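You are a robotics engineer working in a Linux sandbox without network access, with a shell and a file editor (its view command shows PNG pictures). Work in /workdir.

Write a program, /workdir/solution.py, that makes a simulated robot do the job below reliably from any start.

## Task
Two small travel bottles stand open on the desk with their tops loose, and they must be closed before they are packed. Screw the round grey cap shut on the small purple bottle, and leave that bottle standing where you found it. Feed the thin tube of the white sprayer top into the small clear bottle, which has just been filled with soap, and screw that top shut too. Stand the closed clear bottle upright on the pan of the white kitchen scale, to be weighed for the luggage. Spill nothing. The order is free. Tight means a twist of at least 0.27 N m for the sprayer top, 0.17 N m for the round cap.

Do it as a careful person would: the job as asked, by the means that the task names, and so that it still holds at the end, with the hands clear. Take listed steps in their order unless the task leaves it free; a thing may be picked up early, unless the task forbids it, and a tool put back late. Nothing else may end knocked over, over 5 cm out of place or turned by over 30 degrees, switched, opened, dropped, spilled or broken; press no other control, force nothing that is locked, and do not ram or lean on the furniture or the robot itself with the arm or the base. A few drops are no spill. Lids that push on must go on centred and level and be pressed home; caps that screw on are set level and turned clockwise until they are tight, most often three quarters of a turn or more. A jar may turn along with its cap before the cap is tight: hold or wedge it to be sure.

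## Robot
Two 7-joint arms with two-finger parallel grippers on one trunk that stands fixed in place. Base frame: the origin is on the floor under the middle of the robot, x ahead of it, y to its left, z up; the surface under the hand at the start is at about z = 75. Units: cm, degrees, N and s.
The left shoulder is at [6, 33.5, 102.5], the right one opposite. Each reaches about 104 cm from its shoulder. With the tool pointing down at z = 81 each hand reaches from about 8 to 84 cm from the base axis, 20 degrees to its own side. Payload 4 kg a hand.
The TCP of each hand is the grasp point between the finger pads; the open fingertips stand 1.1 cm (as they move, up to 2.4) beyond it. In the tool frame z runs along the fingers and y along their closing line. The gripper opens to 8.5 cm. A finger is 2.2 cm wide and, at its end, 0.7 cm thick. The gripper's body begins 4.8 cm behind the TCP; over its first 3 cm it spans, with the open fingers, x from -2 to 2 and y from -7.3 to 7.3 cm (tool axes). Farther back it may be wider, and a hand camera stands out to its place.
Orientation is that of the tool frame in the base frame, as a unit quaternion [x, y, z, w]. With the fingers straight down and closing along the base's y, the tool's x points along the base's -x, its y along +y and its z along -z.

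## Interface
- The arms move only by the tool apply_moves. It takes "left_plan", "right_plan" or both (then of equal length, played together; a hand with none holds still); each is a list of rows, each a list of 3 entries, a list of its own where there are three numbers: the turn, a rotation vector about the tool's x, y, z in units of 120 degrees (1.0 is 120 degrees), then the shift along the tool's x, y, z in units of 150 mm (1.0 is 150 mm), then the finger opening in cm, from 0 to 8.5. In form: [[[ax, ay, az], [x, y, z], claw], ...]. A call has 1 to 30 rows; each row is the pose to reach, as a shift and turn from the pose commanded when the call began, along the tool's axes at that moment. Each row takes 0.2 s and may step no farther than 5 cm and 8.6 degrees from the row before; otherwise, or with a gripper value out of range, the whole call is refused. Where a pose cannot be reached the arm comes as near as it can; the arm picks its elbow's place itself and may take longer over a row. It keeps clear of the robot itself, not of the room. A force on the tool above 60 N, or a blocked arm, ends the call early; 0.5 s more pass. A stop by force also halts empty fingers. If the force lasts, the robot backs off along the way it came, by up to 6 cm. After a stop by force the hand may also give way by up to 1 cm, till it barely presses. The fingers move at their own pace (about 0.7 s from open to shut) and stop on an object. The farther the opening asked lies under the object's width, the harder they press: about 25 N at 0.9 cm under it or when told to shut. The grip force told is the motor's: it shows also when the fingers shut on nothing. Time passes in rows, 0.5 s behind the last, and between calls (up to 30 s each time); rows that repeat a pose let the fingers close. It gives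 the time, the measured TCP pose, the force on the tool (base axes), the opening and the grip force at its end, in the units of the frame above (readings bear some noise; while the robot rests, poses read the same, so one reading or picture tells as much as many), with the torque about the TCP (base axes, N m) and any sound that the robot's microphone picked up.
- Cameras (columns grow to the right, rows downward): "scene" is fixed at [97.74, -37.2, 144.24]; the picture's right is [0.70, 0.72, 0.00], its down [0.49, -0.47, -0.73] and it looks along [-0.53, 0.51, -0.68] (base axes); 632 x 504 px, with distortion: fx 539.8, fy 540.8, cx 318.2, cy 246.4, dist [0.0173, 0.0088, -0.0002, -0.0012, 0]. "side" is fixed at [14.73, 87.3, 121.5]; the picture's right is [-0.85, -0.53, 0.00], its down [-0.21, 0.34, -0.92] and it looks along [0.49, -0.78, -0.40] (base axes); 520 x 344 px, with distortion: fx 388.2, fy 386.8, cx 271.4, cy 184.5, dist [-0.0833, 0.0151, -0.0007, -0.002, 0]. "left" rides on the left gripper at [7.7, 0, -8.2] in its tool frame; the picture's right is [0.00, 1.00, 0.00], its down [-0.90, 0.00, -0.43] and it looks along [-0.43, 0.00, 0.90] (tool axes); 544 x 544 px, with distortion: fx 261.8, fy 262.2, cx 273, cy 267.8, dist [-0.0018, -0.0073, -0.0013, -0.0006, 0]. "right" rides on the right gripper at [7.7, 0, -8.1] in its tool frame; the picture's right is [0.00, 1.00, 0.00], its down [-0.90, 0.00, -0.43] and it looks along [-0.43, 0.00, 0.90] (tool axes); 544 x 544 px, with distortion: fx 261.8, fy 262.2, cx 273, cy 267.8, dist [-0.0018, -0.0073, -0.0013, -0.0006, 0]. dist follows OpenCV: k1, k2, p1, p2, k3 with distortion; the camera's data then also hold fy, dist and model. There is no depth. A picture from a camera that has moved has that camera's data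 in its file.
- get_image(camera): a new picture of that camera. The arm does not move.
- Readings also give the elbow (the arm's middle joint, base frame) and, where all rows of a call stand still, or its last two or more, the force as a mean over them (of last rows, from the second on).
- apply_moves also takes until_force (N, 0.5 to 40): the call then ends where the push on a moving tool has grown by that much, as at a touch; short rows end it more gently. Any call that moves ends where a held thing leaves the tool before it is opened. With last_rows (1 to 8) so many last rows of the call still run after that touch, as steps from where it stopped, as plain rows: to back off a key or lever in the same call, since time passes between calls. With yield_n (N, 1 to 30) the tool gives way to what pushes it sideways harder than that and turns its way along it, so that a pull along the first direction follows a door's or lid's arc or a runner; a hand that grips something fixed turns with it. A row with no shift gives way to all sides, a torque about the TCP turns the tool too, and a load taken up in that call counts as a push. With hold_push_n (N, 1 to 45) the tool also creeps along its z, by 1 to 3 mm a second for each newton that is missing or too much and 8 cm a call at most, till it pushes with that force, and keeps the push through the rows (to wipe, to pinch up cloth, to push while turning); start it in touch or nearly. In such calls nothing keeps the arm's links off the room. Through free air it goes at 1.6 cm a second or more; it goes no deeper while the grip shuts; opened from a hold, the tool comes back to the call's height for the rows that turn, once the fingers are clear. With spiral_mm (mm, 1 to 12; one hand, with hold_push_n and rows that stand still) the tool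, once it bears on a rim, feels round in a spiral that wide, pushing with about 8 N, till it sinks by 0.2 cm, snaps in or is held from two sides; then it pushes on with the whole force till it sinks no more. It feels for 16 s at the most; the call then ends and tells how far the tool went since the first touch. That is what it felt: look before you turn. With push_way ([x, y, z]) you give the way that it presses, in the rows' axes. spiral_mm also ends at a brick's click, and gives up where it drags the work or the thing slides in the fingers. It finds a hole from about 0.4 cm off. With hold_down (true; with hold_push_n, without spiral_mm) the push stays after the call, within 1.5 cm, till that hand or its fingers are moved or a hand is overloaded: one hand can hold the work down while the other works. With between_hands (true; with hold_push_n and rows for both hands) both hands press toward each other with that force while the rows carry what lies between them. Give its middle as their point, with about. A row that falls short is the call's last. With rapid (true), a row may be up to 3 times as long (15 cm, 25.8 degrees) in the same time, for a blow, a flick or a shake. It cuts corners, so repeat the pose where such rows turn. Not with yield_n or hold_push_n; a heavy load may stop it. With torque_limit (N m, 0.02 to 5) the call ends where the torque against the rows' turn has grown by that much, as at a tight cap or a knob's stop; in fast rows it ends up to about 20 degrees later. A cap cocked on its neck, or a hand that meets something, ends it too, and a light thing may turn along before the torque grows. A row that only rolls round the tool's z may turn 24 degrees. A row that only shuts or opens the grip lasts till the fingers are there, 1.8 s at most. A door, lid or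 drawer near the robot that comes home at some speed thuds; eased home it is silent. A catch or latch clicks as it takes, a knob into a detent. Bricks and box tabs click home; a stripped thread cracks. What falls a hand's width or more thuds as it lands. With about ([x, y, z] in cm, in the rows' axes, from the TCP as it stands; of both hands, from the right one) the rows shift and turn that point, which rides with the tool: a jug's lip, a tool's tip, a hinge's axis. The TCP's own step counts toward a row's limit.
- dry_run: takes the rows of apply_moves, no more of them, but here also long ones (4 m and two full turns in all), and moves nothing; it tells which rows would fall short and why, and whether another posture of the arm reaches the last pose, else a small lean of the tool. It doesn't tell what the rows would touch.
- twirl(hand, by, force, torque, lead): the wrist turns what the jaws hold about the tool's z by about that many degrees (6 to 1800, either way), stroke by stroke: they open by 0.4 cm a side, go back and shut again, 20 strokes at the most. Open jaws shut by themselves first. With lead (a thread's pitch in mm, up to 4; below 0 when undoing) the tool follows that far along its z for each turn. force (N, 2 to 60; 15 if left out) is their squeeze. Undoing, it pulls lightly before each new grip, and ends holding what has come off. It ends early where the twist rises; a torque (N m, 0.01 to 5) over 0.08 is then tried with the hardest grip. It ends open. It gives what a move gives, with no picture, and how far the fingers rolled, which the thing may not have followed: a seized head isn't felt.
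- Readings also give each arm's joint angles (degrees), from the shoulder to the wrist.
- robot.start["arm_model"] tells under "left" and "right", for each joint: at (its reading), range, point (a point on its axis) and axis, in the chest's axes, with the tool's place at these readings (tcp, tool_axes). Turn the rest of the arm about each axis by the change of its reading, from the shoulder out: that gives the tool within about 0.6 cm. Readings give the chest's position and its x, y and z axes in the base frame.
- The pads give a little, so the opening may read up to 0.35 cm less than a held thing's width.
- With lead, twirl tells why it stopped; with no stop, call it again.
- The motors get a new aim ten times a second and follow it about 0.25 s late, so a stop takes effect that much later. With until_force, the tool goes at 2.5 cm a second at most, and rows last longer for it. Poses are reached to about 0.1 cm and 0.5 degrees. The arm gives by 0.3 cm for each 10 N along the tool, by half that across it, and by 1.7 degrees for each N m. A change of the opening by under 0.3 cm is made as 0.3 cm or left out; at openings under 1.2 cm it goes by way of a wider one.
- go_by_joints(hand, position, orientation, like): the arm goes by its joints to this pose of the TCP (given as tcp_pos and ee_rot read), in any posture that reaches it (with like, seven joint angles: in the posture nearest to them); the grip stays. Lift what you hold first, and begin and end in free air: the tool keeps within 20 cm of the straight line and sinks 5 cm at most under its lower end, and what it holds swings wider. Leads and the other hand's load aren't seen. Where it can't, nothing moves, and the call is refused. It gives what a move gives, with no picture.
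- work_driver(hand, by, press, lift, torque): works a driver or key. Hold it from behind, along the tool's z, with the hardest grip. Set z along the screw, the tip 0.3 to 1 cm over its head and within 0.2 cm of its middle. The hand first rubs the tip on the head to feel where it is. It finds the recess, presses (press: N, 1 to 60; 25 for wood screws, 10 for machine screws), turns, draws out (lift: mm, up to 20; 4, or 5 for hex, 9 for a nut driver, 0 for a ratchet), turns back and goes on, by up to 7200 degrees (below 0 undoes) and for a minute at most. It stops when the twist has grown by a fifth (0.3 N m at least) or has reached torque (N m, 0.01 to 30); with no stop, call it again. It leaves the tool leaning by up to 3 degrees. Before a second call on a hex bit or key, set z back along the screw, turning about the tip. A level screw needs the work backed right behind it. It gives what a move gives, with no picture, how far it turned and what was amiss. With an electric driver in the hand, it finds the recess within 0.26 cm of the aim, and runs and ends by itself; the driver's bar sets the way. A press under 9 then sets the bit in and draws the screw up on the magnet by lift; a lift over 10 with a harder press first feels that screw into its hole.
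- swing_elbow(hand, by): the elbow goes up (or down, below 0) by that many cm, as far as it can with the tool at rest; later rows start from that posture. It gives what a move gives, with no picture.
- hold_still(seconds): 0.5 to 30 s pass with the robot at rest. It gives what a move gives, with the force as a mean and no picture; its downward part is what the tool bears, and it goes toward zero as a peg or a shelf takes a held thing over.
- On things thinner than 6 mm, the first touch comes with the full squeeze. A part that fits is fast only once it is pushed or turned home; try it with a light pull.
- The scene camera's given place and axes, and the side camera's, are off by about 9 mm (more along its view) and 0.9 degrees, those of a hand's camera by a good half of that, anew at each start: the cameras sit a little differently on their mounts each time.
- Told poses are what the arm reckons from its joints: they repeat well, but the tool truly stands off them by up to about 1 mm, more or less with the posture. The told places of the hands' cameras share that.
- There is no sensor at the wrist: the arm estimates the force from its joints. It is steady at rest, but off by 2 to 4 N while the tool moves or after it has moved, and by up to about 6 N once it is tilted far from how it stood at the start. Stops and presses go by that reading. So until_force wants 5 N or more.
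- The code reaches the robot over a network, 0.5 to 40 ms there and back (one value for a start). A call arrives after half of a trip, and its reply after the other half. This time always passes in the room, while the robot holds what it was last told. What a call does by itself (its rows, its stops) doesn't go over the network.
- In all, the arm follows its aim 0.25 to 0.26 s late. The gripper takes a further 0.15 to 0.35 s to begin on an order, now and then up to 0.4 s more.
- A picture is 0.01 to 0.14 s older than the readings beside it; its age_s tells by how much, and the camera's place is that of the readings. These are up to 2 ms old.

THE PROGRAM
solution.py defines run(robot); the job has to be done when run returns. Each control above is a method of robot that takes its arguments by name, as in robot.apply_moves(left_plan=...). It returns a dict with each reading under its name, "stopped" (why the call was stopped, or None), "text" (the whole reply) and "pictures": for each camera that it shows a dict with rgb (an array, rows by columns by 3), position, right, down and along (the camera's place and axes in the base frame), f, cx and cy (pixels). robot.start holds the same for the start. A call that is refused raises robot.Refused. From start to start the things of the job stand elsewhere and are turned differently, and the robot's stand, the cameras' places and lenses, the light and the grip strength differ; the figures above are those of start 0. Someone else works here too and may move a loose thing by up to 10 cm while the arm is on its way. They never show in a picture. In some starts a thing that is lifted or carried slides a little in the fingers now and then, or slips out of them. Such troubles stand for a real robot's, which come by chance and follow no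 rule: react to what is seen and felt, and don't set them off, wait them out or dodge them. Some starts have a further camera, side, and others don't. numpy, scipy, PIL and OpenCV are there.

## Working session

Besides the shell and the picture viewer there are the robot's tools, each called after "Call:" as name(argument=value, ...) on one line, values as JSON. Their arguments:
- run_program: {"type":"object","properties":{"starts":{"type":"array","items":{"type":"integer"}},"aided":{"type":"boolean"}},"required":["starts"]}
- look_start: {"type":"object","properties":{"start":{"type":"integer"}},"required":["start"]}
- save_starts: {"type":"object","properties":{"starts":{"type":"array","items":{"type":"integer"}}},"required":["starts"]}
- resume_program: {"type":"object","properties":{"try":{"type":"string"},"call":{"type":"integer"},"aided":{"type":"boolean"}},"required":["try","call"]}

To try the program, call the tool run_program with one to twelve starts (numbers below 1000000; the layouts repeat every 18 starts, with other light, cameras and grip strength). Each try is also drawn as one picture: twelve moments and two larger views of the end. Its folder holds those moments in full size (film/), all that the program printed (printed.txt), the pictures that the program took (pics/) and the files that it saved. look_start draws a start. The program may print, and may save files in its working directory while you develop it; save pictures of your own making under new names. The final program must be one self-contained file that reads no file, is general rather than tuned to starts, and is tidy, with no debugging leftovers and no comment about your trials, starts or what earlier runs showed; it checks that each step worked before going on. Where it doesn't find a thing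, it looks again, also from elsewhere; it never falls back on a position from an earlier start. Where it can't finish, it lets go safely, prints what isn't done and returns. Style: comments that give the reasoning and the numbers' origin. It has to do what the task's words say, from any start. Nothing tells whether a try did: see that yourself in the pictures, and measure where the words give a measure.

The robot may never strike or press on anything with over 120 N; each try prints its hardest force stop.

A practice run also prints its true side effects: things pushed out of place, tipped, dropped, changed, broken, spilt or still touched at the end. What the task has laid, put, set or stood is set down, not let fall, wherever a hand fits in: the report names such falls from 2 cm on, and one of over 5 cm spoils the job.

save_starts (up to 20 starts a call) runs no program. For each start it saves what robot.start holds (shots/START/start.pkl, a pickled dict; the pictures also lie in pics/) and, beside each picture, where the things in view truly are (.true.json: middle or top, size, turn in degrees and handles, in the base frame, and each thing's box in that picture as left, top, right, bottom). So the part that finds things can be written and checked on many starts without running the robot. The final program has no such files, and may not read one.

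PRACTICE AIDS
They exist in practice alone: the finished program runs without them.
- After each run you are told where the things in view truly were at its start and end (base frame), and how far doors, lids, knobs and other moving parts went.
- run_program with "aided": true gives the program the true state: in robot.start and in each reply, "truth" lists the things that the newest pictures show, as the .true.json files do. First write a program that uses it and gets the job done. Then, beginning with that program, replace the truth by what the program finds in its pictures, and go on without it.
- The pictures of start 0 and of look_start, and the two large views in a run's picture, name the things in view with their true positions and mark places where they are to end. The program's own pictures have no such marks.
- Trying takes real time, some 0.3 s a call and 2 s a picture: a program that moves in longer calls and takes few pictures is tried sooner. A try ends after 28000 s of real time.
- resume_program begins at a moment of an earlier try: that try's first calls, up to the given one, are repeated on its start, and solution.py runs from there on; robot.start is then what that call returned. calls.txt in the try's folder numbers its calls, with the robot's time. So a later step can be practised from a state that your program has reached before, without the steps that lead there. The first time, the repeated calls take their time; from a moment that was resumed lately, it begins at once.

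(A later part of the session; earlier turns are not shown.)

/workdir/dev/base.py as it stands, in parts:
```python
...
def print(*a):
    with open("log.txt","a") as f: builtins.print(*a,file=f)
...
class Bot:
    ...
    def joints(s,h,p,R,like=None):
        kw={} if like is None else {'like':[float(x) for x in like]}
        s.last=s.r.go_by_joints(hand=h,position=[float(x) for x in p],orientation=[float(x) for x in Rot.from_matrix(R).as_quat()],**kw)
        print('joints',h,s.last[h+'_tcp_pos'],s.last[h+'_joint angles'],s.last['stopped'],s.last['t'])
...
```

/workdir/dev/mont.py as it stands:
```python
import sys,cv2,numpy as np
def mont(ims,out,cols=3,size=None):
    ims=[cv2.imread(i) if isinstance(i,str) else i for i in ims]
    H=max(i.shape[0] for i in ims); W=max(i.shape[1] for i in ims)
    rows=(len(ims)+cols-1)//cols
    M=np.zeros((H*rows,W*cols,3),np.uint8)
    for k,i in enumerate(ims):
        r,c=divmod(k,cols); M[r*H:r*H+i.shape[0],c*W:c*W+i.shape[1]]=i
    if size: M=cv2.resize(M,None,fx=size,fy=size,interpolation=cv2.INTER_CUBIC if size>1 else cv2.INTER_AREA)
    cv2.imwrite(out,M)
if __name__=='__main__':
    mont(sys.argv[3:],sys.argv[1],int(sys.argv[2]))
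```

```bash
cd /workdir && for s in 1 14; do d=runs/013_start$s/pics; python dev/mont.py /tmp/m$s.png 3 $d/004_left.png $d/008_left.png $d/012_left.png $d/005_right.png $d/009_right.png $d/013_right.png; done; cat runs/013_start1/calls.txt | cut -c1-200
```

```text
1 6.6 s apply_moves
2 8.2 s apply_moves
3 8.3 s get_image
4 8.3 s get_image
5 8.4 s get_image
6 11.2 s apply_moves
7 11.2 s get_image
8 11.2 s get_image
9 13.4 s apply_moves
10 13.5 s get_image
11 13.5 s get_image[ WARN:0@0.024] global loadsave.cpp:275 findDecoder imread_('runs/013_start14/pics/012_left.png'): can't open/read file: check file path/integrity
[ WARN:0@0.039] global loadsave.cpp:275 findDecoder imread_('runs/013_start14/pics/013_right.png'): can't open/read file: check file path/integrity
Traceback (most recent call last):
  File "/workdir/dev/mont.py", line 12, in <module>
    mont(sys.argv[3:],sys.argv[1],int(sys.argv[2]))
    ~~~~^^^^^^^^^^^^^^^^^^^^^^^^^^^^^^^^^^^^^^^^^^^
  File "/workdir/dev/mont.py", line 4, in mont
    H=max(i.shape[0] for i in ims); W=max(i.shape[1] for i in ims)
  File "/workdir/dev/mont.py", line 4, in <genexpr>
    H=max(i.shape[0] for i in ims); W=max(i.shape[1] for i in ims)
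          ^^^^^^^
AttributeError: 'NoneType' object has no attribute 'shape'
```

View /tmp/m1.png

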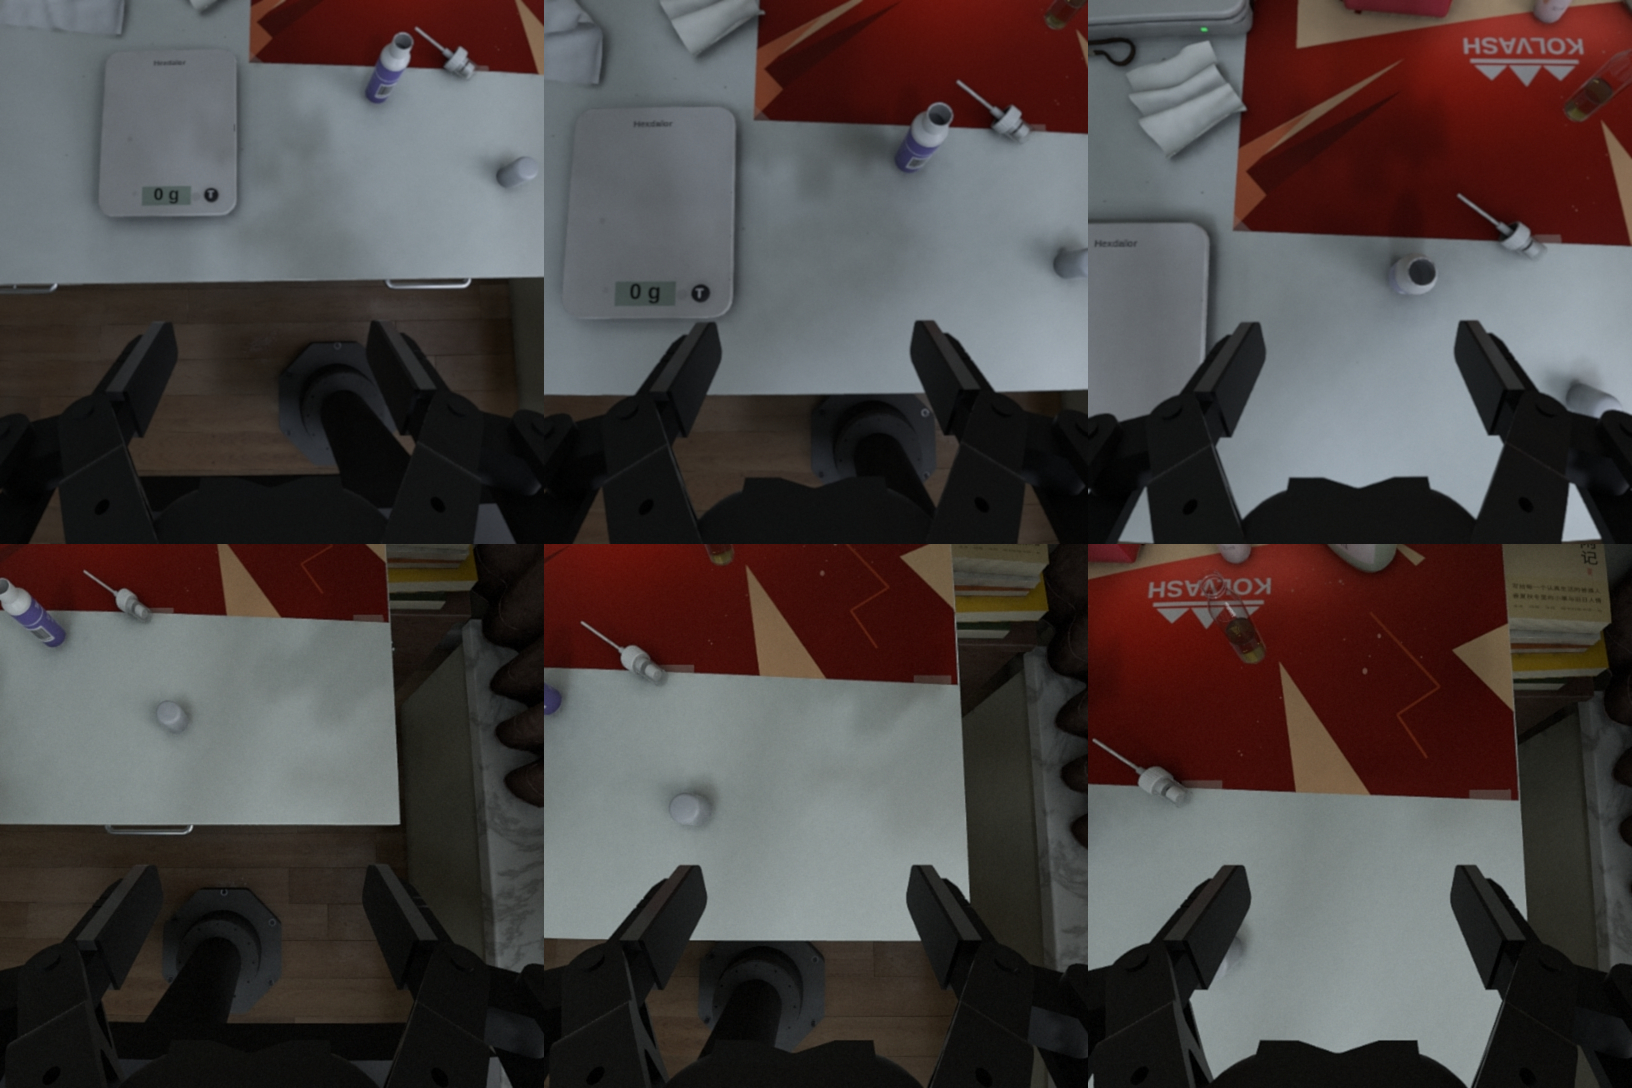

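View /tmp/m14.png

```text
The path /tmp/m14.png does not exist. Please provide a valid path.
```

```bash
cd /workdir && python -c "
import pickle,numpy as np
s=pickle.load(open('shots/0/start.pkl','rb'))
m=s['arm_model']['right']
for k,v in m.items(): print(k,v)
print([k for k in s])
"; sed -n 1,200p dev/e8.py | head -70; cat runs/010_start0/printed.txt | tail -5; ls runs/010_start0
```

```text
at [14.32, 20.94, -23.31, 79.05, 8.19, 81.73, 142.55]
range [[-175.0, 175.0], [-126.0, 126.0], [-175.0, 175.0], [2.0, 145.0], [-175.0, 175.0], [-117.0, 117.0], [-175.0, 175.0]]
point [[6.0, -33.0, -12.84], [6.13, -33.52, 0.0], [13.58, -32.28, 19.65], [20.49, -29.91, 39.39], [36.49, -16.86, 36.46], [44.8, -10.48, 34.93], [44.77, -10.47, 18.18]]
axis [[0.0, 0.0, 1.0], [-0.2474, 0.9689, 0.0], [-0.3463, -0.0884, -0.934], [-0.5853, 0.7984, 0.1414], [-0.7856, -0.6016, 0.1448], [-0.6079, 0.794, 0.0004], [0.001, 0.0003, 1.0]]
slides [False, False, False, False, False, False, False]
tcp [44.76, -10.47, 3.98]
tool_axes [[-1.0, 0.0001, 0.001], [0.0001, 1.0, -0.0003], [-0.001, -0.0003, -1.0]]
['stopped', 'text', 't', 'left_tcp_pos', 'left_ee_rot', 'left_wrist_force', 'left_wrist_torque', 'left_opening', 'left_finger_force', 'left_joint angles', 'left_elbow', 'right_tcp_pos', 'right_ee_rot', 'right_wrist_force', 'right_wrist_torque', 'right_opening', 'right_finger_force', 'right_joint angles', 'right_elbow', 'chest position', 'chest axes', 'pictures', 'arm_model']
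def run(robot):
    b=Bot(robot); b.claw={'left':0,'right':3.6}; S=lambda t='':st(b,'right','left','sprayer top','travel spray bottle',t)
    W=np.array([58.15,-18,75.]); R0=tool_axes(-60+40,90)
    g=W+[0,0,9.0]
    for k in range(5):
        b.last=robot.apply_moves(right_plan=b.rows('right',g,R0,turn=20))
        b.last=robot.apply_moves(right_plan=[[[0,0,0],[0,0,0],0]]); S('shut')
        rows=[[[0,0,10*(i+1)/120],[0,0,0],0] for i in range(8)]
        b.last=robot.apply_moves(right_plan=rows,hold_push_n=5); S('turn')
        b.last=robot.apply_moves(right_plan=[[[0,0,0],[0,0,0],3.6]]); S('open'); b.claw['right']=3.6
    b.last=robot.apply_moves(right_plan=b.rows('right',g,R0,turn=20))
    b.last=robot.twirl(hand='right',by=40,force=25,torque=0.3,lead=3); S('twirl')
    b.last=robot.apply_moves(right_plan=b.rows('right',g,R0,turn=20))
    b.last=robot.twirl(hand='right',by=40,force=60,torque=0.6,lead=3); S('twirl')
    b.last=robot.apply_moves(right_plan=b.rows('right',g,R0,turn=20))
    b.last=robot.twirl(hand='right',by=200,force=60,torque=0.35); S('twirl')
    b.pic('right','done'); b.pic('left','done')
calls.txt
film
film.png
log.txt
my_done_left.pkl
my_done_left.png
my_done_right.pkl
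my_done_right.png
my_g0_left.pkl
my_g0_left.png
my_g0_right.pkl
my_g0_right.png
my_g1_left.pkl
my_g1_left.png
my_g1_right.pkl
my_g1_right.png
my_room1_right.pkl
my_room1_right.png
my_room2_right.pkl
my_room2_right.png
my_s0_left.pkl
my_s0_left.png
my_s1_left.pkl
my_s1_left.png
my_s2_left.pkl
my_s2_left.png
my_s3_left.pkl
my_s3_left.png
my_s4_left.pkl
my_s4_left.png
my_s5_left.pkl
my_s5_left.png
pics
printed.txt
solution.py
```

```bash
cd /workdir && cat > /tmp/z.py <<'E'
import cv2,sys
sys.path.insert(0,'dev')
from mont import mont
def crop(f,x,y,w,s):
    im=cv2.imread(f); return cv2.resize(im[y:y+w,x:x+w],(s,s),interpolation=cv2.INTER_CUBIC)
import glob
print(sorted(glob.glob('runs/009_start0/my*.png')), sorted(glob.glob('runs/005_start0/my*.png')), sorted(glob.glob('runs/007_start0/my*.png')))
mont(['runs/009_start0/my_tip_left.png','runs/009_start0/my_tip_right.png','runs/009_start0/my_let_left.png','runs/009_start0/my_let_right.png','runs/005_start0/my_held_left.png','runs/005_start0/my_over_right.png'],'/tmp/a.png',3)
E
python /tmp/z.py
```

```text
['runs/009_start0/my_above_right.png', 'runs/009_start0/my_in_left.png', 'runs/009_start0/my_in_right.png', 'runs/009_start0/my_let_left.png', 'runs/009_start0/my_let_right.png', 'runs/009_start0/my_on_left.png', 'runs/009_start0/my_on_right.png', 'runs/009_start0/my_tip_left.png', 'runs/009_start0/my_tip_right.png', 'runs/009_start0/my_tip_scene.png'] ['runs/005_start0/my_at_right.png', 'runs/005_start0/my_capabove_left.png', 'runs/005_start0/my_capheld_left.png', 'runs/005_start0/my_done_left.png', 'runs/005_start0/my_done_right.png', 'runs/005_start0/my_held_right.png', 'runs/005_start0/my_on_right.png', 'runs/005_start0/my_over2_left.png', 'runs/005_start0/my_over2_right.png', 'runs/005_start0/my_over2_scene.png',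 'runs/005_start0/my_over_left.png', 'runs/005_start0/my_pre_right.png'] ['runs/007_start0/my_at_left.png', 'runs/007_start0/my_held_left.png', 'runs/007_start0/my_pre_left.png', 'runs/007_start0/my_sprat_right.png', 'runs/007_start0/my_sprheld_right.png', 'runs/007_start0/my_sprpre_right.png', 'runs/007_start0/my_sprup_right.png'][ WARN:0@0.030] global loadsave.cpp:275 findDecoder imread_('runs/005_start0/my_held_left.png'): can't open/read file: check file path/integrity
[ WARN:0@0.030] global loadsave.cpp:275 findDecoder imread_('runs/005_start0/my_over_right.png'): can't open/read file: check file path/integrity
Traceback (most recent call last):
  File "/tmp/z.py", line 8, in <module>
    mont(['runs/009_start0/my_tip_left.png','runs/009_start0/my_tip_right.png','runs/009_start0/my_let_left.png','runs/009_start0/my_let_right.png','runs/005_start0/my_held_left.png','runs/005_start0/my_over_right.png'],'/tmp/a.png',3)
    ~~~~^^^^^^^^^^^^^^^^^^^^^^^^^^^^^^^^^^^^^^^^^^^^^^^^^^^^^^^^^^^^^^^^^^^^^^^^^^^^^^^^^^^^^^^^^^^^^^^^^^^^^^^^^^^^^^^^^^^^^^^^^^^^^^^^^^^^^^^^^^^^^^^^^^^^^^^^^^^^^^^^^^^^^^^^^^^^^^^^^^^^^^^^^^^^^^^^^^^^^^^^^^^^^^^^^^^^^^^^^^^^^^^^^^^
  File "/workdir/dev/mont.py", line 4, in mont
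    H=max(i.shape[0] for i in ims); W=max(i.shape[1] for i in ims)
  File "/workdir/dev/mont.py", line 4, in <genexpr>
    H=max(i.shape[0] for i in ims); W=max(i.shape[1] for i in ims)
          ^^^^^^^
AttributeError: 'NoneType' object has no attribute 'shape'
```

View /tmp/a.png

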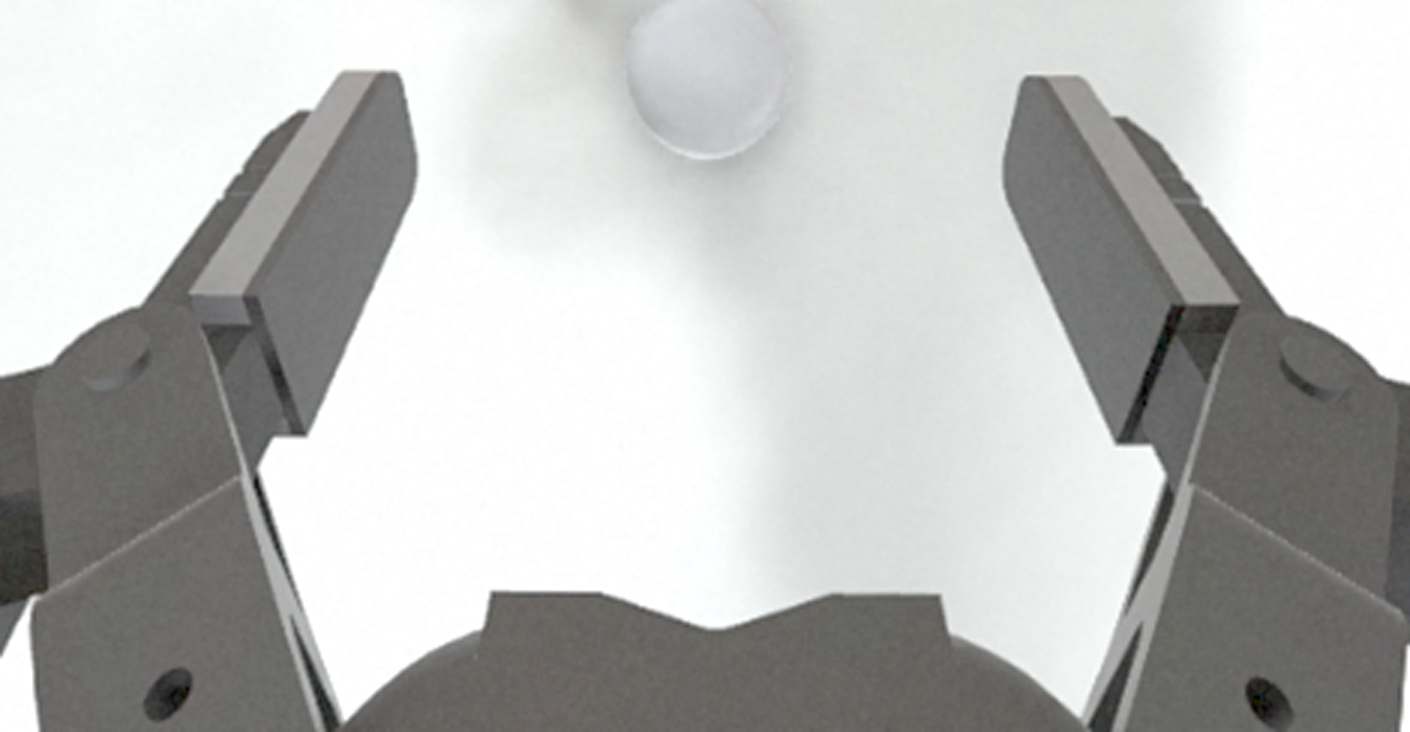

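```bash
cd /workdir && python dev/mont.py /tmp/a.png 3 runs/009_start0/my_tip_left.png runs/009_start0/my_tip_right.png runs/009_start0/my_let_left.png runs/009_start0/my_let_right.png runs/005_start0/my_held_right.png runs/005_start0/my_over_left.png 2>&1 | cut -c1-200
```

```text
(no output)
```

View /tmp/a.png

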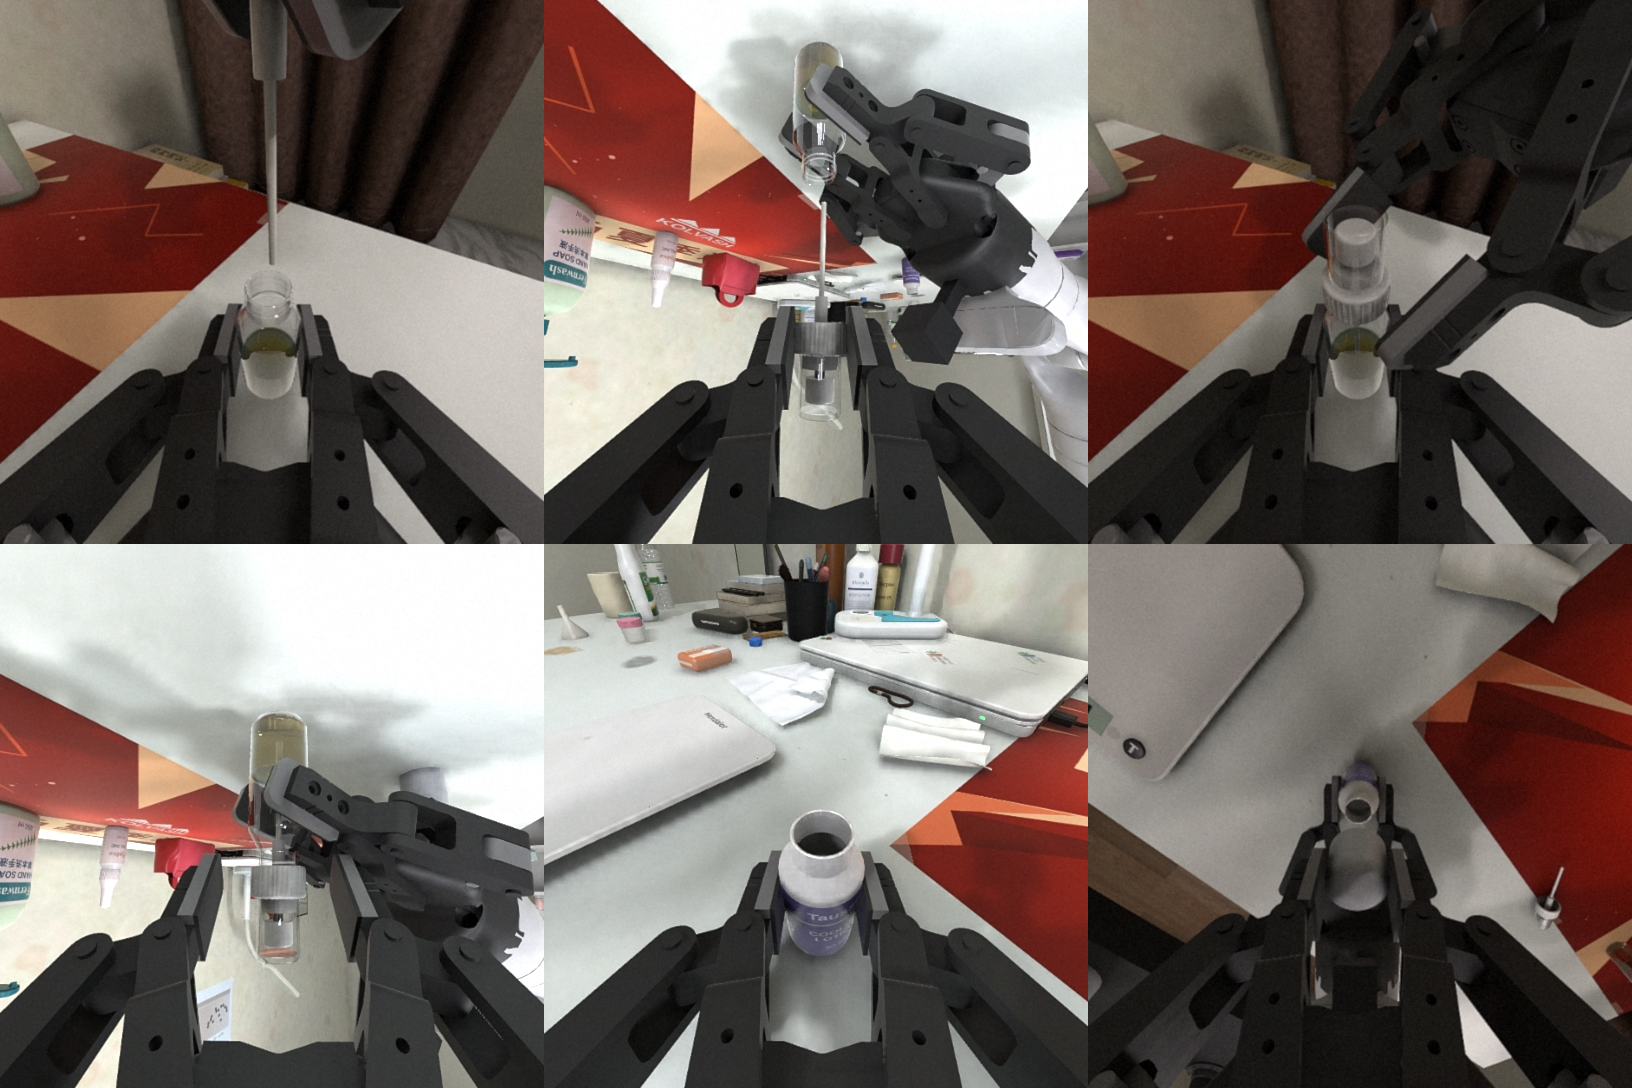

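```bash
mkdir -p /workdir/src && cd /workdir/src && cat > p0_head.py <<'E'
"""Close two travel bottles and stand the clear one on the kitchen scale.

One hand holds a bottle from the side while it stands on the desk; the other sets the top on and
screws it down from above. Things are found by laying their outlines over the hand cameras'
pictures, and are looked at again before each grasp. Lengths are in cm, angles in degrees.
"""
from collections import namedtuple

import cv2
import numpy as np
from scipy.spatial.transform import Rotation

DESK = 75.0             # height of the desk, from the robot's description
UP = np.array([0.0, 0.0, 1.0])
WIDE = 8.5              # the gripper's full opening
SAFE_HEIGHT = 13.0      # over the desk: the tallest thing of the job, a closed bottle, is 11.3 high

Pose = namedtuple("Pose", "p R")    # a place and the axes (columns) there, in the base frame


class Setback(Exception):
    """A step did not work out; the stage may be begun again from a fresh look."""


class Unfinished(Exception):
    """The stage cannot be done."""


def unit(v):
    v = np.asarray(v, float)
    return v / np.linalg.norm(v, axis=-1, keepdims=True)


def heading(azimuth):
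    a = np.radians(azimuth)
    return np.array([np.cos(a), np.sin(a), 0.0])


def azimuth_of(v):
    return float(np.degrees(np.arctan2(v[1], v[0])))


def wrap(angle):
    return (angle + 180.0) % 360.0 - 180.0


def turn(vector):
    """The matrix of a rotation vector given in degrees."""
    return Rotation.from_rotvec(vector, degrees=True).as_matrix()


def turn_between(R0, R1):
    """The rotation vector (degrees, in the axes R0) that takes R0 to R1."""
    return Rotation.from_matrix(np.swapaxes(R0, -1, -2) @ R1).as_rotvec(degrees=True)


def aim(azimuth, pitch):
    """Tool axes with the fingers along azimuth, pitch below level, closing level.

    The camera is on top; with a pitch over 90 the hand has tipped over and it is underneath.
    """
    h, p = heading(azimuth), np.radians(pitch)
    z = np.cos(p) * h - np.sin(p) * UP
    x = np.sin(p) * h + np.cos(p) * UP
    return np.column_stack([x, np.cross(z, x), z])


def shifted(pose, by):
    return Pose(pose.p + by, pose.R)


def between(a, b, step, angle):
    """Poses from a (left out) straight to b, at most step and angle apart."""
    w = turn_between(a.R, b.R)
    n = int(max(np.linalg.norm(b.p - a.p) / step, np.linalg.norm(w) / angle)) + 1
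    parts = np.arange(1, n + 1)[:, None] / n
    return [Pose(p, R) for p, R in zip(a.p + parts * (b.p - a.p), a.R @ turn(parts * w))]


def stacked(poses):
    return Pose(np.array([s.p for s in poses]), np.array([s.R for s in poses]))


E
cat > p1_arm.py <<'E'
# ------------------------------------------------------------------------------------------------
# The arm: its joints, the room it takes up, and its moves
# ------------------------------------------------------------------------------------------------

class Chain:
    """Kinematics of one arm, from the start's arm_model. All methods take many postures at once."""

    LEVER = 30.0    # cm that one radian of turn counts for: about the length from wrist to TCP

    def __init__(self, start, side):
        model = start["arm_model"][side]
        chest, origin = np.array(start["chest axes"]).T, np.array(start["chest position"])
        self.at, self.range = np.array(model["at"]), np.array(model["range"])
        self.points = np.array(model["point"]) @ chest.T + origin
        self.axes = unit(np.array(model["axis"]) @ chest.T)
        self.cross = np.array([np.cross(np.eye(3), a) for a in self.axes])
        self.tcp = chest @ model["tcp"] + origin
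        self.tool = Rotation.from_matrix(chest @ np.array(model["tool_axes"]).T).as_matrix()
        self.shoulder = self.points[1]

    def forward(self, q):
        """The tool's pose, and a point on each joint's axis with that axis."""
        R, t = np.tile(np.eye(3), (len(q), 1, 1)), np.zeros((len(q), 3))
        points, axes = np.empty((len(q), 7, 3)), np.empty((len(q), 7, 3))
        for i, K in enumerate(self.cross):
            points[:, i], axes[:, i] = R @ self.points[i] + t, R @ self.axes[i]
            a = np.radians(q[:, i] - self.at[i])[:, None, None]
            R = R @ (np.eye(3) + np.sin(a) * K + (1 - np.cos(a)) * (K @ K))
            t = points[:, i] - R @ self.points[i]
        return Pose(R @ self.tcp + t, R @ self.tool), points, axes

    def solve(self, goal, q, rounds, elbow_way=None):
        """Damped least squares from q on; elbow_way draws the elbow that way. Gives q and the miss."""
        for _ in range(rounds):
            tool, points, axes = self.forward(q)
            twist = Rotation.from_matrix(goal.R @ np.swapaxes(tool.R, 1, 2)).as_rotvec()
            miss = np.hstack([goal.p - tool.p, self.LEVER * twist])
            Jt = np.concatenate([np.cross(axes, tool.p[:, None] - points), self.LEVER * axes], 2)
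            J = np.swapaxes(Jt, 1, 2)
            pull = np.zeros((len(q), 7, 1))
            if elbow_way is not None:
                sweep = np.cross(axes[:, :3], points[:, 3:4] - points[:, :3])
                pull[:, :3] = 0.012 * sweep @ elbow_way[:, :, None]
            step = pull + Jt @ np.linalg.solve(J @ Jt + 2 * np.eye(6), miss[:, :, None] - J @ pull)
            step = np.degrees(step[:, :, 0])
            q = q + step / np.maximum(1, np.abs(step).max(1, keepdims=True) / 20)
        return q, np.linalg.norm(miss, axis=1)

    def postures(self, goal):
        """Four postures for each goal: the wrist bent either way, the elbow up or up and outward."""
        outward = np.array([0.0, np.sign(self.shoulder[1]), 0.0])
        kinds = [(bend, unit(UP + lean * outward)) for bend in (50, -50) for lean in (0.0, 0.8)]
        goal = Pose(np.repeat(goal.p, len(kinds), 0), np.repeat(goal.R, len(kinds), 0))
        count = len(goal.p) // len(kinds)
        q = np.tile([[0.0, 30, 0, 90, 0, bend, 0] for bend, _ in kinds], (count, 1))
        wrist = goal.p - self.LEVER * goal.R[:, :, 2] - self.shoulder
        q[:, 0] = np.degrees(np.arctan2(wrist[:, 1], wrist[:, 0]))
        q, _ = self.solve(goal, q, 30, np.tile([way for _, way in kinds], (count, 1)))
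        q, _ = self.solve(goal, q, 4)
        # The same tool pose has a twin posture with the wrist turned over; keep one of each.
        flip = np.sign(q[:, 5]) != np.sign(np.tile([bend for bend, _ in kinds], count))
        q[flip] = q[flip] * [1, 1, 1, 1, 1, -1, 1] + [0, 0, 0, 0, 180, 0, 180]
        return wrap(q).reshape(count, len(kinds), 7)

    def strain(self, q):
        """How awkward postures are: 0 when easy, infinite within 6 degrees of a joint's stop."""
        room = np.minimum(q - self.range[:, 0], self.range[:, 1] - q)
        cost = (np.maximum(0, 1 - room / [40, 25, 40, 20, 45, 20, 45]) ** 2).sum(-1) * 4
        cost += 2 * np.maximum(0, 1 - np.abs(q[..., 5]) / 25) ** 2      # a straight wrist is singular
        cost += 3 * np.maximum(0, 1 - (q[..., 3] - 12) / 25) ** 2       # and so is a straight elbow
        return np.where((room.min(-1) < 6) | (q[..., 3] < 15), np.inf, cost)


def fingertip(opening):
    """How far the fingertips stand beyond the TCP: they swing on links 5.7 long, from 1.1 to 2.4."""
    return np.sqrt(5.715 ** 2 - (opening / 2 - 0.6) ** 2) - 3.3


def hand_boxes(opening):
    """The hand as boxes in the tool frame, rows of (x0, y0, z0), (x1, y1, z1); y counts both ways."""
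    half, tip = opening / 2, fingertip(opening)
    return np.array([
        [(-1.1, half, tip - 3.8), (1.1, half + 0.8, tip)],                      # pad
        [(-0.8, half, tip - 3.8), (0.8, half + 1.5, tip - 1.2)],                # back of the pad
        [(-2.0, half, -4.8), (2.0, half + 2.8, tip - 3.4)],                     # finger links
        [(-2.0, 0.0, -9.0), (2.0, 6.4 + 0.9 * (opening / WIDE) ** 2, -4.6)],    # palm and knuckles
        [(-3.7, 0.0, -16.5), (3.7, 3.7, -7.8)],                                 # motor housing
        [(-5.6, 0.0, -12.0), (0.0, 2.0, -8.0)],                                 # plug on the underside
        [(0.0, 0.0, -11.5), (10.0, 1.4, -8.0)],                                 # camera on its bracket
        [(0.0, 0.0, -16.5), (7.5, 4.5, -14.3)]])                                # module on the wrist


def box_points(boxes, count):
    """A lattice of count points a side in each box, and their mirror images in y."""
    steps = np.linspace(0, 1, count)
    lattice = np.stack(np.meshgrid(steps, steps, steps), -1).reshape(-1, 3)
    points = (boxes[:, :1] + lattice * (boxes[:, 1:] - boxes[:, :1])).reshape(-1, 3)
    return np.vstack([points, points * [1, -1, 1]])


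def box_gaps(boxes, local):
    """Distance from points in the tool frame to the nearest box."""
    local = np.stack([local[..., 0], np.abs(local[..., 1]), local[..., 2]], -1)[..., None, :]
    out = np.maximum(np.maximum(boxes[:, 0] - local, local - boxes[:, 1]), 0)
    return np.sqrt((out * out).sum(-1).min(-1))


LINK_RADIUS = 4.8       # of the arm's tubes and joints


def link_points(joints):
    """Centres of the balls that stand for the arm from the elbow to the gripper's flange."""
    parts = np.linspace(0, 1, 8)[:, None]
    elbow, wrist, flange = (joints[..., None, i, :] for i in (3, 5, 6))
    return np.concatenate([elbow + parts * (wrist - elbow),
                           wrist + parts[::2] * 0.85 * (flange - wrist)], -2)


class Room:
    """What a hand must keep off: the desk, the scale, points on things, and balls of the other arm."""

    def __init__(self, points, balls=None, scale=None):
        self.points, self.scale = np.asarray(points, np.float32).reshape(-1, 3), scale
        self.balls = np.zeros((0, 3)) if balls is None else balls

    def with_arm(self, chain, q, opening):
        tool, joints, _ = chain.forward(q[None])
        hand = box_points(hand_boxes(opening), 4) @ tool.R[0].T + tool.p[0]
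        return Room(np.vstack([self.points, hand]), np.vstack([self.balls, link_points(joints)[0]]), self.scale)

    def floor(self, points):
        if self.scale is None:
            return DESK
        return DESK + self.scale.HEIGHT * self.scale.covers(points, 0.5)

    def hand_gap(self, tool, boxes):
        """The least clearance of the hand at each of these poses."""
        corners = box_points(boxes, 2) @ np.swapaxes(tool.R, 1, 2) + tool.p[:, None]
        gaps = (corners[..., 2] - self.floor(corners)).min(1) + 0.75    # the desk's height is sure
        boxes = boxes.astype(np.float32)
        for i, (p, R) in enumerate(zip(*tool)):
            for points, radius in ((self.points, 0.0), (self.balls, LINK_RADIUS)):
                local = ((points - p) @ R).astype(np.float32)
                near = local[(np.abs(local - [2, 0, -7]) < np.array([11, 10, 13]) + radius).all(1)]
                if len(near):
                    gaps[i] = min(gaps[i], box_gaps(boxes, near).min() - radius)
        return gaps

    def link_gap(self, joints):
        """The least clearance of the arm's links in each of these postures."""
        own = link_points(joints)
        gaps = (own[..., 2] - DESK).min(-1)
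        gaps = np.minimum(gaps, 76.0 - np.abs(own[..., 1]).max(-1))     # no farther out than needed
        for points, radius in ((self.points[::3], 0.0), (self.balls, LINK_RADIUS)):
            if len(points):
                square = (own ** 2).sum(-1)[..., None] + (points ** 2).sum(-1) - 2 * own @ points.T
                gaps = np.minimum(gaps, np.sqrt(np.maximum(square.min((-2, -1)), 0)) - radius)
        return gaps - LINK_RADIUS


MARGIN = 0.7            # least clearance; things are placed to about 0.2 and the arm to 0.1
Plan = namedtuple("Plan", "cost index route first last")    # first, last: postures at the route's ends


class Hand:
    """One arm with its gripper. link.reading is the robot's latest reply."""

    def __init__(self, link, side):
        self.link, self.side = link, side
        self.chain = Chain(link.reading, side)
        self.asked = WIDE           # the opening last asked for
        self.held = None            # the thing between the fingers
        self.way_out = []           # poses that lead back up to SAFE_HEIGHT, the nearest last

    def read(self, name):
        return np.array(self.link.reading[f"{self.side}_{name}"], float)

    @property
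    def pose(self):
        return Pose(self.read("tcp_pos"), Rotation.from_quat(self.read("ee_rot")).as_matrix())

    @property
    def joints(self):
        return self.read("joint angles")

    @property
    def opening(self):
        return float(self.read("opening"))

    def rows(self, poses):
        here = self.pose
        return [[(turn_between(here.R, s.R) / 120).tolist(), ((s.p - here.p) @ here.R / 15).tolist(),
                 self.asked] for s in poses]

    def play(self, rows, **options):
        return self.link.call("apply_moves", **{self.side + "_plan": rows}, **options)["stopped"]

    def grip(self, opening):
        self.asked = float(opening)
        self.play([[[0, 0, 0], [0, 0, 0], self.asked]])
        return self.opening

    def move(self, *goals, step=3.0, angle=8.0):
        """Go through the goals in straight lines, step cm a row at most."""
        poses = [self.pose]
        for goal in goals:
            poses += between(poses[-1], goal, step, angle)
        for i in range(1, len(poses), 30):
            stopped = self.play(self.rows(poses[i:i + 30]))
            if stopped:
                raise Setback(f"the {self.side} hand was stopped: {stopped}")
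            if np.linalg.norm(self.pose.p - poses[i:i + 30][-1].p) > 0.8:
                raise Setback(f"the {self.side} hand fell short of its goal")

    def choose(self, routes, boxes, room, extra=0.0, start=None):
        """Plans for those routes (lists of poses) that the arm can follow, the easiest first.

        extra is each route's own cost. With start the arm must begin from that posture.
        """
        paths, costs, kept = [], [], []
        for i, route in enumerate(routes):
            if room.hand_gap(stacked(route[1:]), boxes).min() < MARGIN:
                continue
            path = route[:1] + [s for a, b in zip(route, route[1:]) for s in between(a, b, 2.5, 12)]
            gap = room.hand_gap(stacked(path), boxes).min()
            if gap >= MARGIN:
                paths.append(path)
                costs.append(np.broadcast_to(extra, len(routes))[i] + max(0.0, 1.8 - gap) * 1.5)
                kept.append(i)
        if not paths:
            return []
        if start is None:
            first = self.chain.postures(stacked([path[0] for path in paths]))
        else:
            first = np.tile(start, (len(paths), 1, 1))
        kinds = first.shape[1]
        q = first = first.reshape(-1, 7)
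        worst = np.zeros(len(q))
        for k in range(max(map(len, paths))):
            goal = stacked([path[min(k, len(path) - 1)] for path in paths for _ in range(kinds)])
            before = q
            q, miss = self.chain.solve(goal, q, 4)
            gap = room.link_gap(self.chain.forward(q)[1])
            blocked = (miss > 0.3) | (gap < 1.5) | (np.abs(q - before).max(1) > 40)
            worst = np.maximum(worst, np.where(blocked, np.inf, self.chain.strain(q)))
        total = worst + np.repeat(costs, kinds) + np.abs(first - self.joints).max(1) / 200
        total += 0.3 * (np.arange(len(q)) % 2) * (kinds > 1)        # an outward elbow only where it helps
        best = total.reshape(-1, kinds).argmin(1) + kinds * np.arange(len(paths))
        plans = [Plan(total[j], i, routes[i], first[j], q[j]) for i, j in zip(kept, best) if total[j] < np.inf]
        return sorted(plans, key=lambda plan: plan.cost)

    def is_free(self, corners, boxes, room):
        """Whether the path through these postures stays up high and off the other arm."""
        q = np.vstack([np.linspace(a, b, int(np.abs(b - a).max() / 4) + 2) for a, b in zip(corners, corners[1:])])
        if (q < self.chain.range[:, 0] + 2).any() or (q > self.chain.range[:, 1] - 2).any():
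            return False
        tool, joints, _ = self.chain.forward(q)
        points = box_points(boxes, 2) @ np.swapaxes(tool.R, 1, 2) + tool.p[:, None]
        # Beyond the things of the job stands taller clutter, and behind the hands the robot's trunk.
        height = (points[..., 2] - DESK - np.clip(points[..., 0] - 82, 0, 10)).min(1) - SAFE_HEIGHT + 1.5
        behind = points[..., 0].min(1) - 16
        for gaps in (lambda: height, lambda: behind, lambda: room.link_gap(joints) - 3,
                     lambda: room.hand_gap(tool, boxes) - 2):
            gaps = gaps()
            if gaps.min() < min(0.0, gaps[0] - 0.2, gaps[-1] - 0.2):     # the ends may be tighter
                return False
        return True

    def travel(self, goal, posture, boxes, room):
        """Go to a pose at SAFE_HEIGHT by the joints, by way of one other posture if need be."""
        spread = np.random.default_rng(0).normal(size=(400, 7)) * [25, 20, 20, 25, 40, 35, 40]
        spread *= np.linspace(0.2, 1.5, len(spread))[:, None]
        detours = [None] + list(spread + [0, -10, 0, 0, 0, 0, 0])      # leaning back lifts the hand
        refusals = 0
        for detour in detours:
            here = self.joints
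            corners = [here, posture] if detour is None else [here, (here + posture) / 2 + detour, posture]
            if not self.is_free(corners, boxes, room):
                continue
            try:
                for a, b in zip(corners, corners[1:]):
                    self.hop(a, b, goal if b is posture else None)
                return
            except self.link.robot.Refused:
                refusals += 1
                if refusals > 5:
                    break
        raise Setback(f"no free way for the {self.side} arm")

    def hop(self, a, b, goal):
        """Follow the joints' straight line in short hops, so that the robot keeps to that line."""
        count = int(np.abs((b - a) / [45, 45, 45, 45, 70, 45, 100]).max()) + 1
        for k, q in enumerate(np.linspace(a, b, count + 1)[1:], 1):
            tool = self.chain.forward(q[None])[0]
            p, R = goal if goal is not None and k == count else (tool.p[0], tool.R[0])
            reply = self.link.call("go_by_joints", hand=self.side, position=p.tolist(), like=q.tolist(),
                                   orientation=Rotation.from_matrix(R).as_quat().tolist())
            if reply["stopped"]:
                raise Setback(f"the {self.side} arm was stopped: {reply['stopped']}")


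class Link:
    """The robot and its latest readings."""

    def __init__(self, robot):
        self.robot, self.reading = robot, robot.start

    def call(self, name, **arguments):
        self.reading = getattr(self.robot, name)(**arguments)
        return self.reading


E
cd /workdir; python - <<'E'
import pickle,numpy as np,time
exec(open('src/p0_head.py').read()+open('src/p1_arm.py').read())
s=pickle.load(open('shots/0/start.pkl','rb'))
c=Chain(s,'right')
g=stacked([Pose(np.array([58,-18,84.]),aim(-20,90)),Pose(np.array([58,-18,79.]),aim(40,20)),Pose(np.array([58,-18,84.]),aim(240,140))])
t=time.time(); q=c.postures(g); print(time.time()-t); print(np.round(q)); print(c.strain(q))
tool,j,_=c.forward(q.reshape(-1,7)); print(np.round(tool.p,2)); print(np.round(j[0]),np.round(j[:,3]))
E
```

```text
0.00929713249206543
[[[  18.   43.    4.   83.   -3.   54.  -34.]
  [  -5.   50.  -39.   82.   34.   61.  -61.]
  [  24.   43.   14.   83.  168.  -55.  153.]
  [   4.   45.  -21.   82. -162.  -56.  130.]]

 [[  -7.   66.   -0.  130. -136.   81. -169.]
  [ -35.   76.  -36.  129. -142.   55. -138.]
  [  -6.   65.    1.  130.   44.  -82.   10.]
  [ -35.   75.  -35.  129.   38.  -56.   41.]]

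 [[  -8.   43.   -0.  115.  -92.   45.  -29.]
  [ -38.   54.  -45.  114.  -72.   13.  -38.]
  [ -44.   62.  -58.  114. -165.   -4.   60.]
  [ -45.   63.  -59.  114. -154.   -5.   49.]]]
[[0.         0.         3.92990473 1.99654545]
 [3.22105083 0.54676106 0.23500585 0.15192907]
 [0.         0.4862401  3.75779053 2.41249222]]
[[ 58.   -18.    84.  ]
 [ 58.   -18.    84.  ]
 [ 58.01 -18.06  83.99]
 [ 58.03 -18.05  83.99]
 [ 58.03 -18.05  78.99]
 [ 58.01 -18.05  78.96]
 [ 58.   -18.    79.  ]
 [ 58.   -18.    79.  ]
 [ 58.   -18.    84.  ]
 [ 58.   -18.    84.  ]
 [ 58.   -18.    84.  ]
 [ 58.   -18.    84.  ]]
[[  6. -33.  90.]
 [  6. -34. 102.]
 [ 20. -30. 118.]
 [ 33. -25. 133.]
 [ 50. -20. 121.]
 [ 58. -18. 115.]
 [ 58. -18.  98.]] [[ 33. -25. 133.]
 [ 38. -36. 130.]
 [ 33. -22. 133.]
 [ 36. -32. 132.]
 [ 44. -39. 120.]
 [ 39. -57. 113.]
 [ 44. -38. 120.]
 [ 39. -57. 114.]
 [ 35. -38. 133.]
 [ 32. -54. 127.]
 [ 32. -59. 123.]
 [ 32. -60. 122.]]
```

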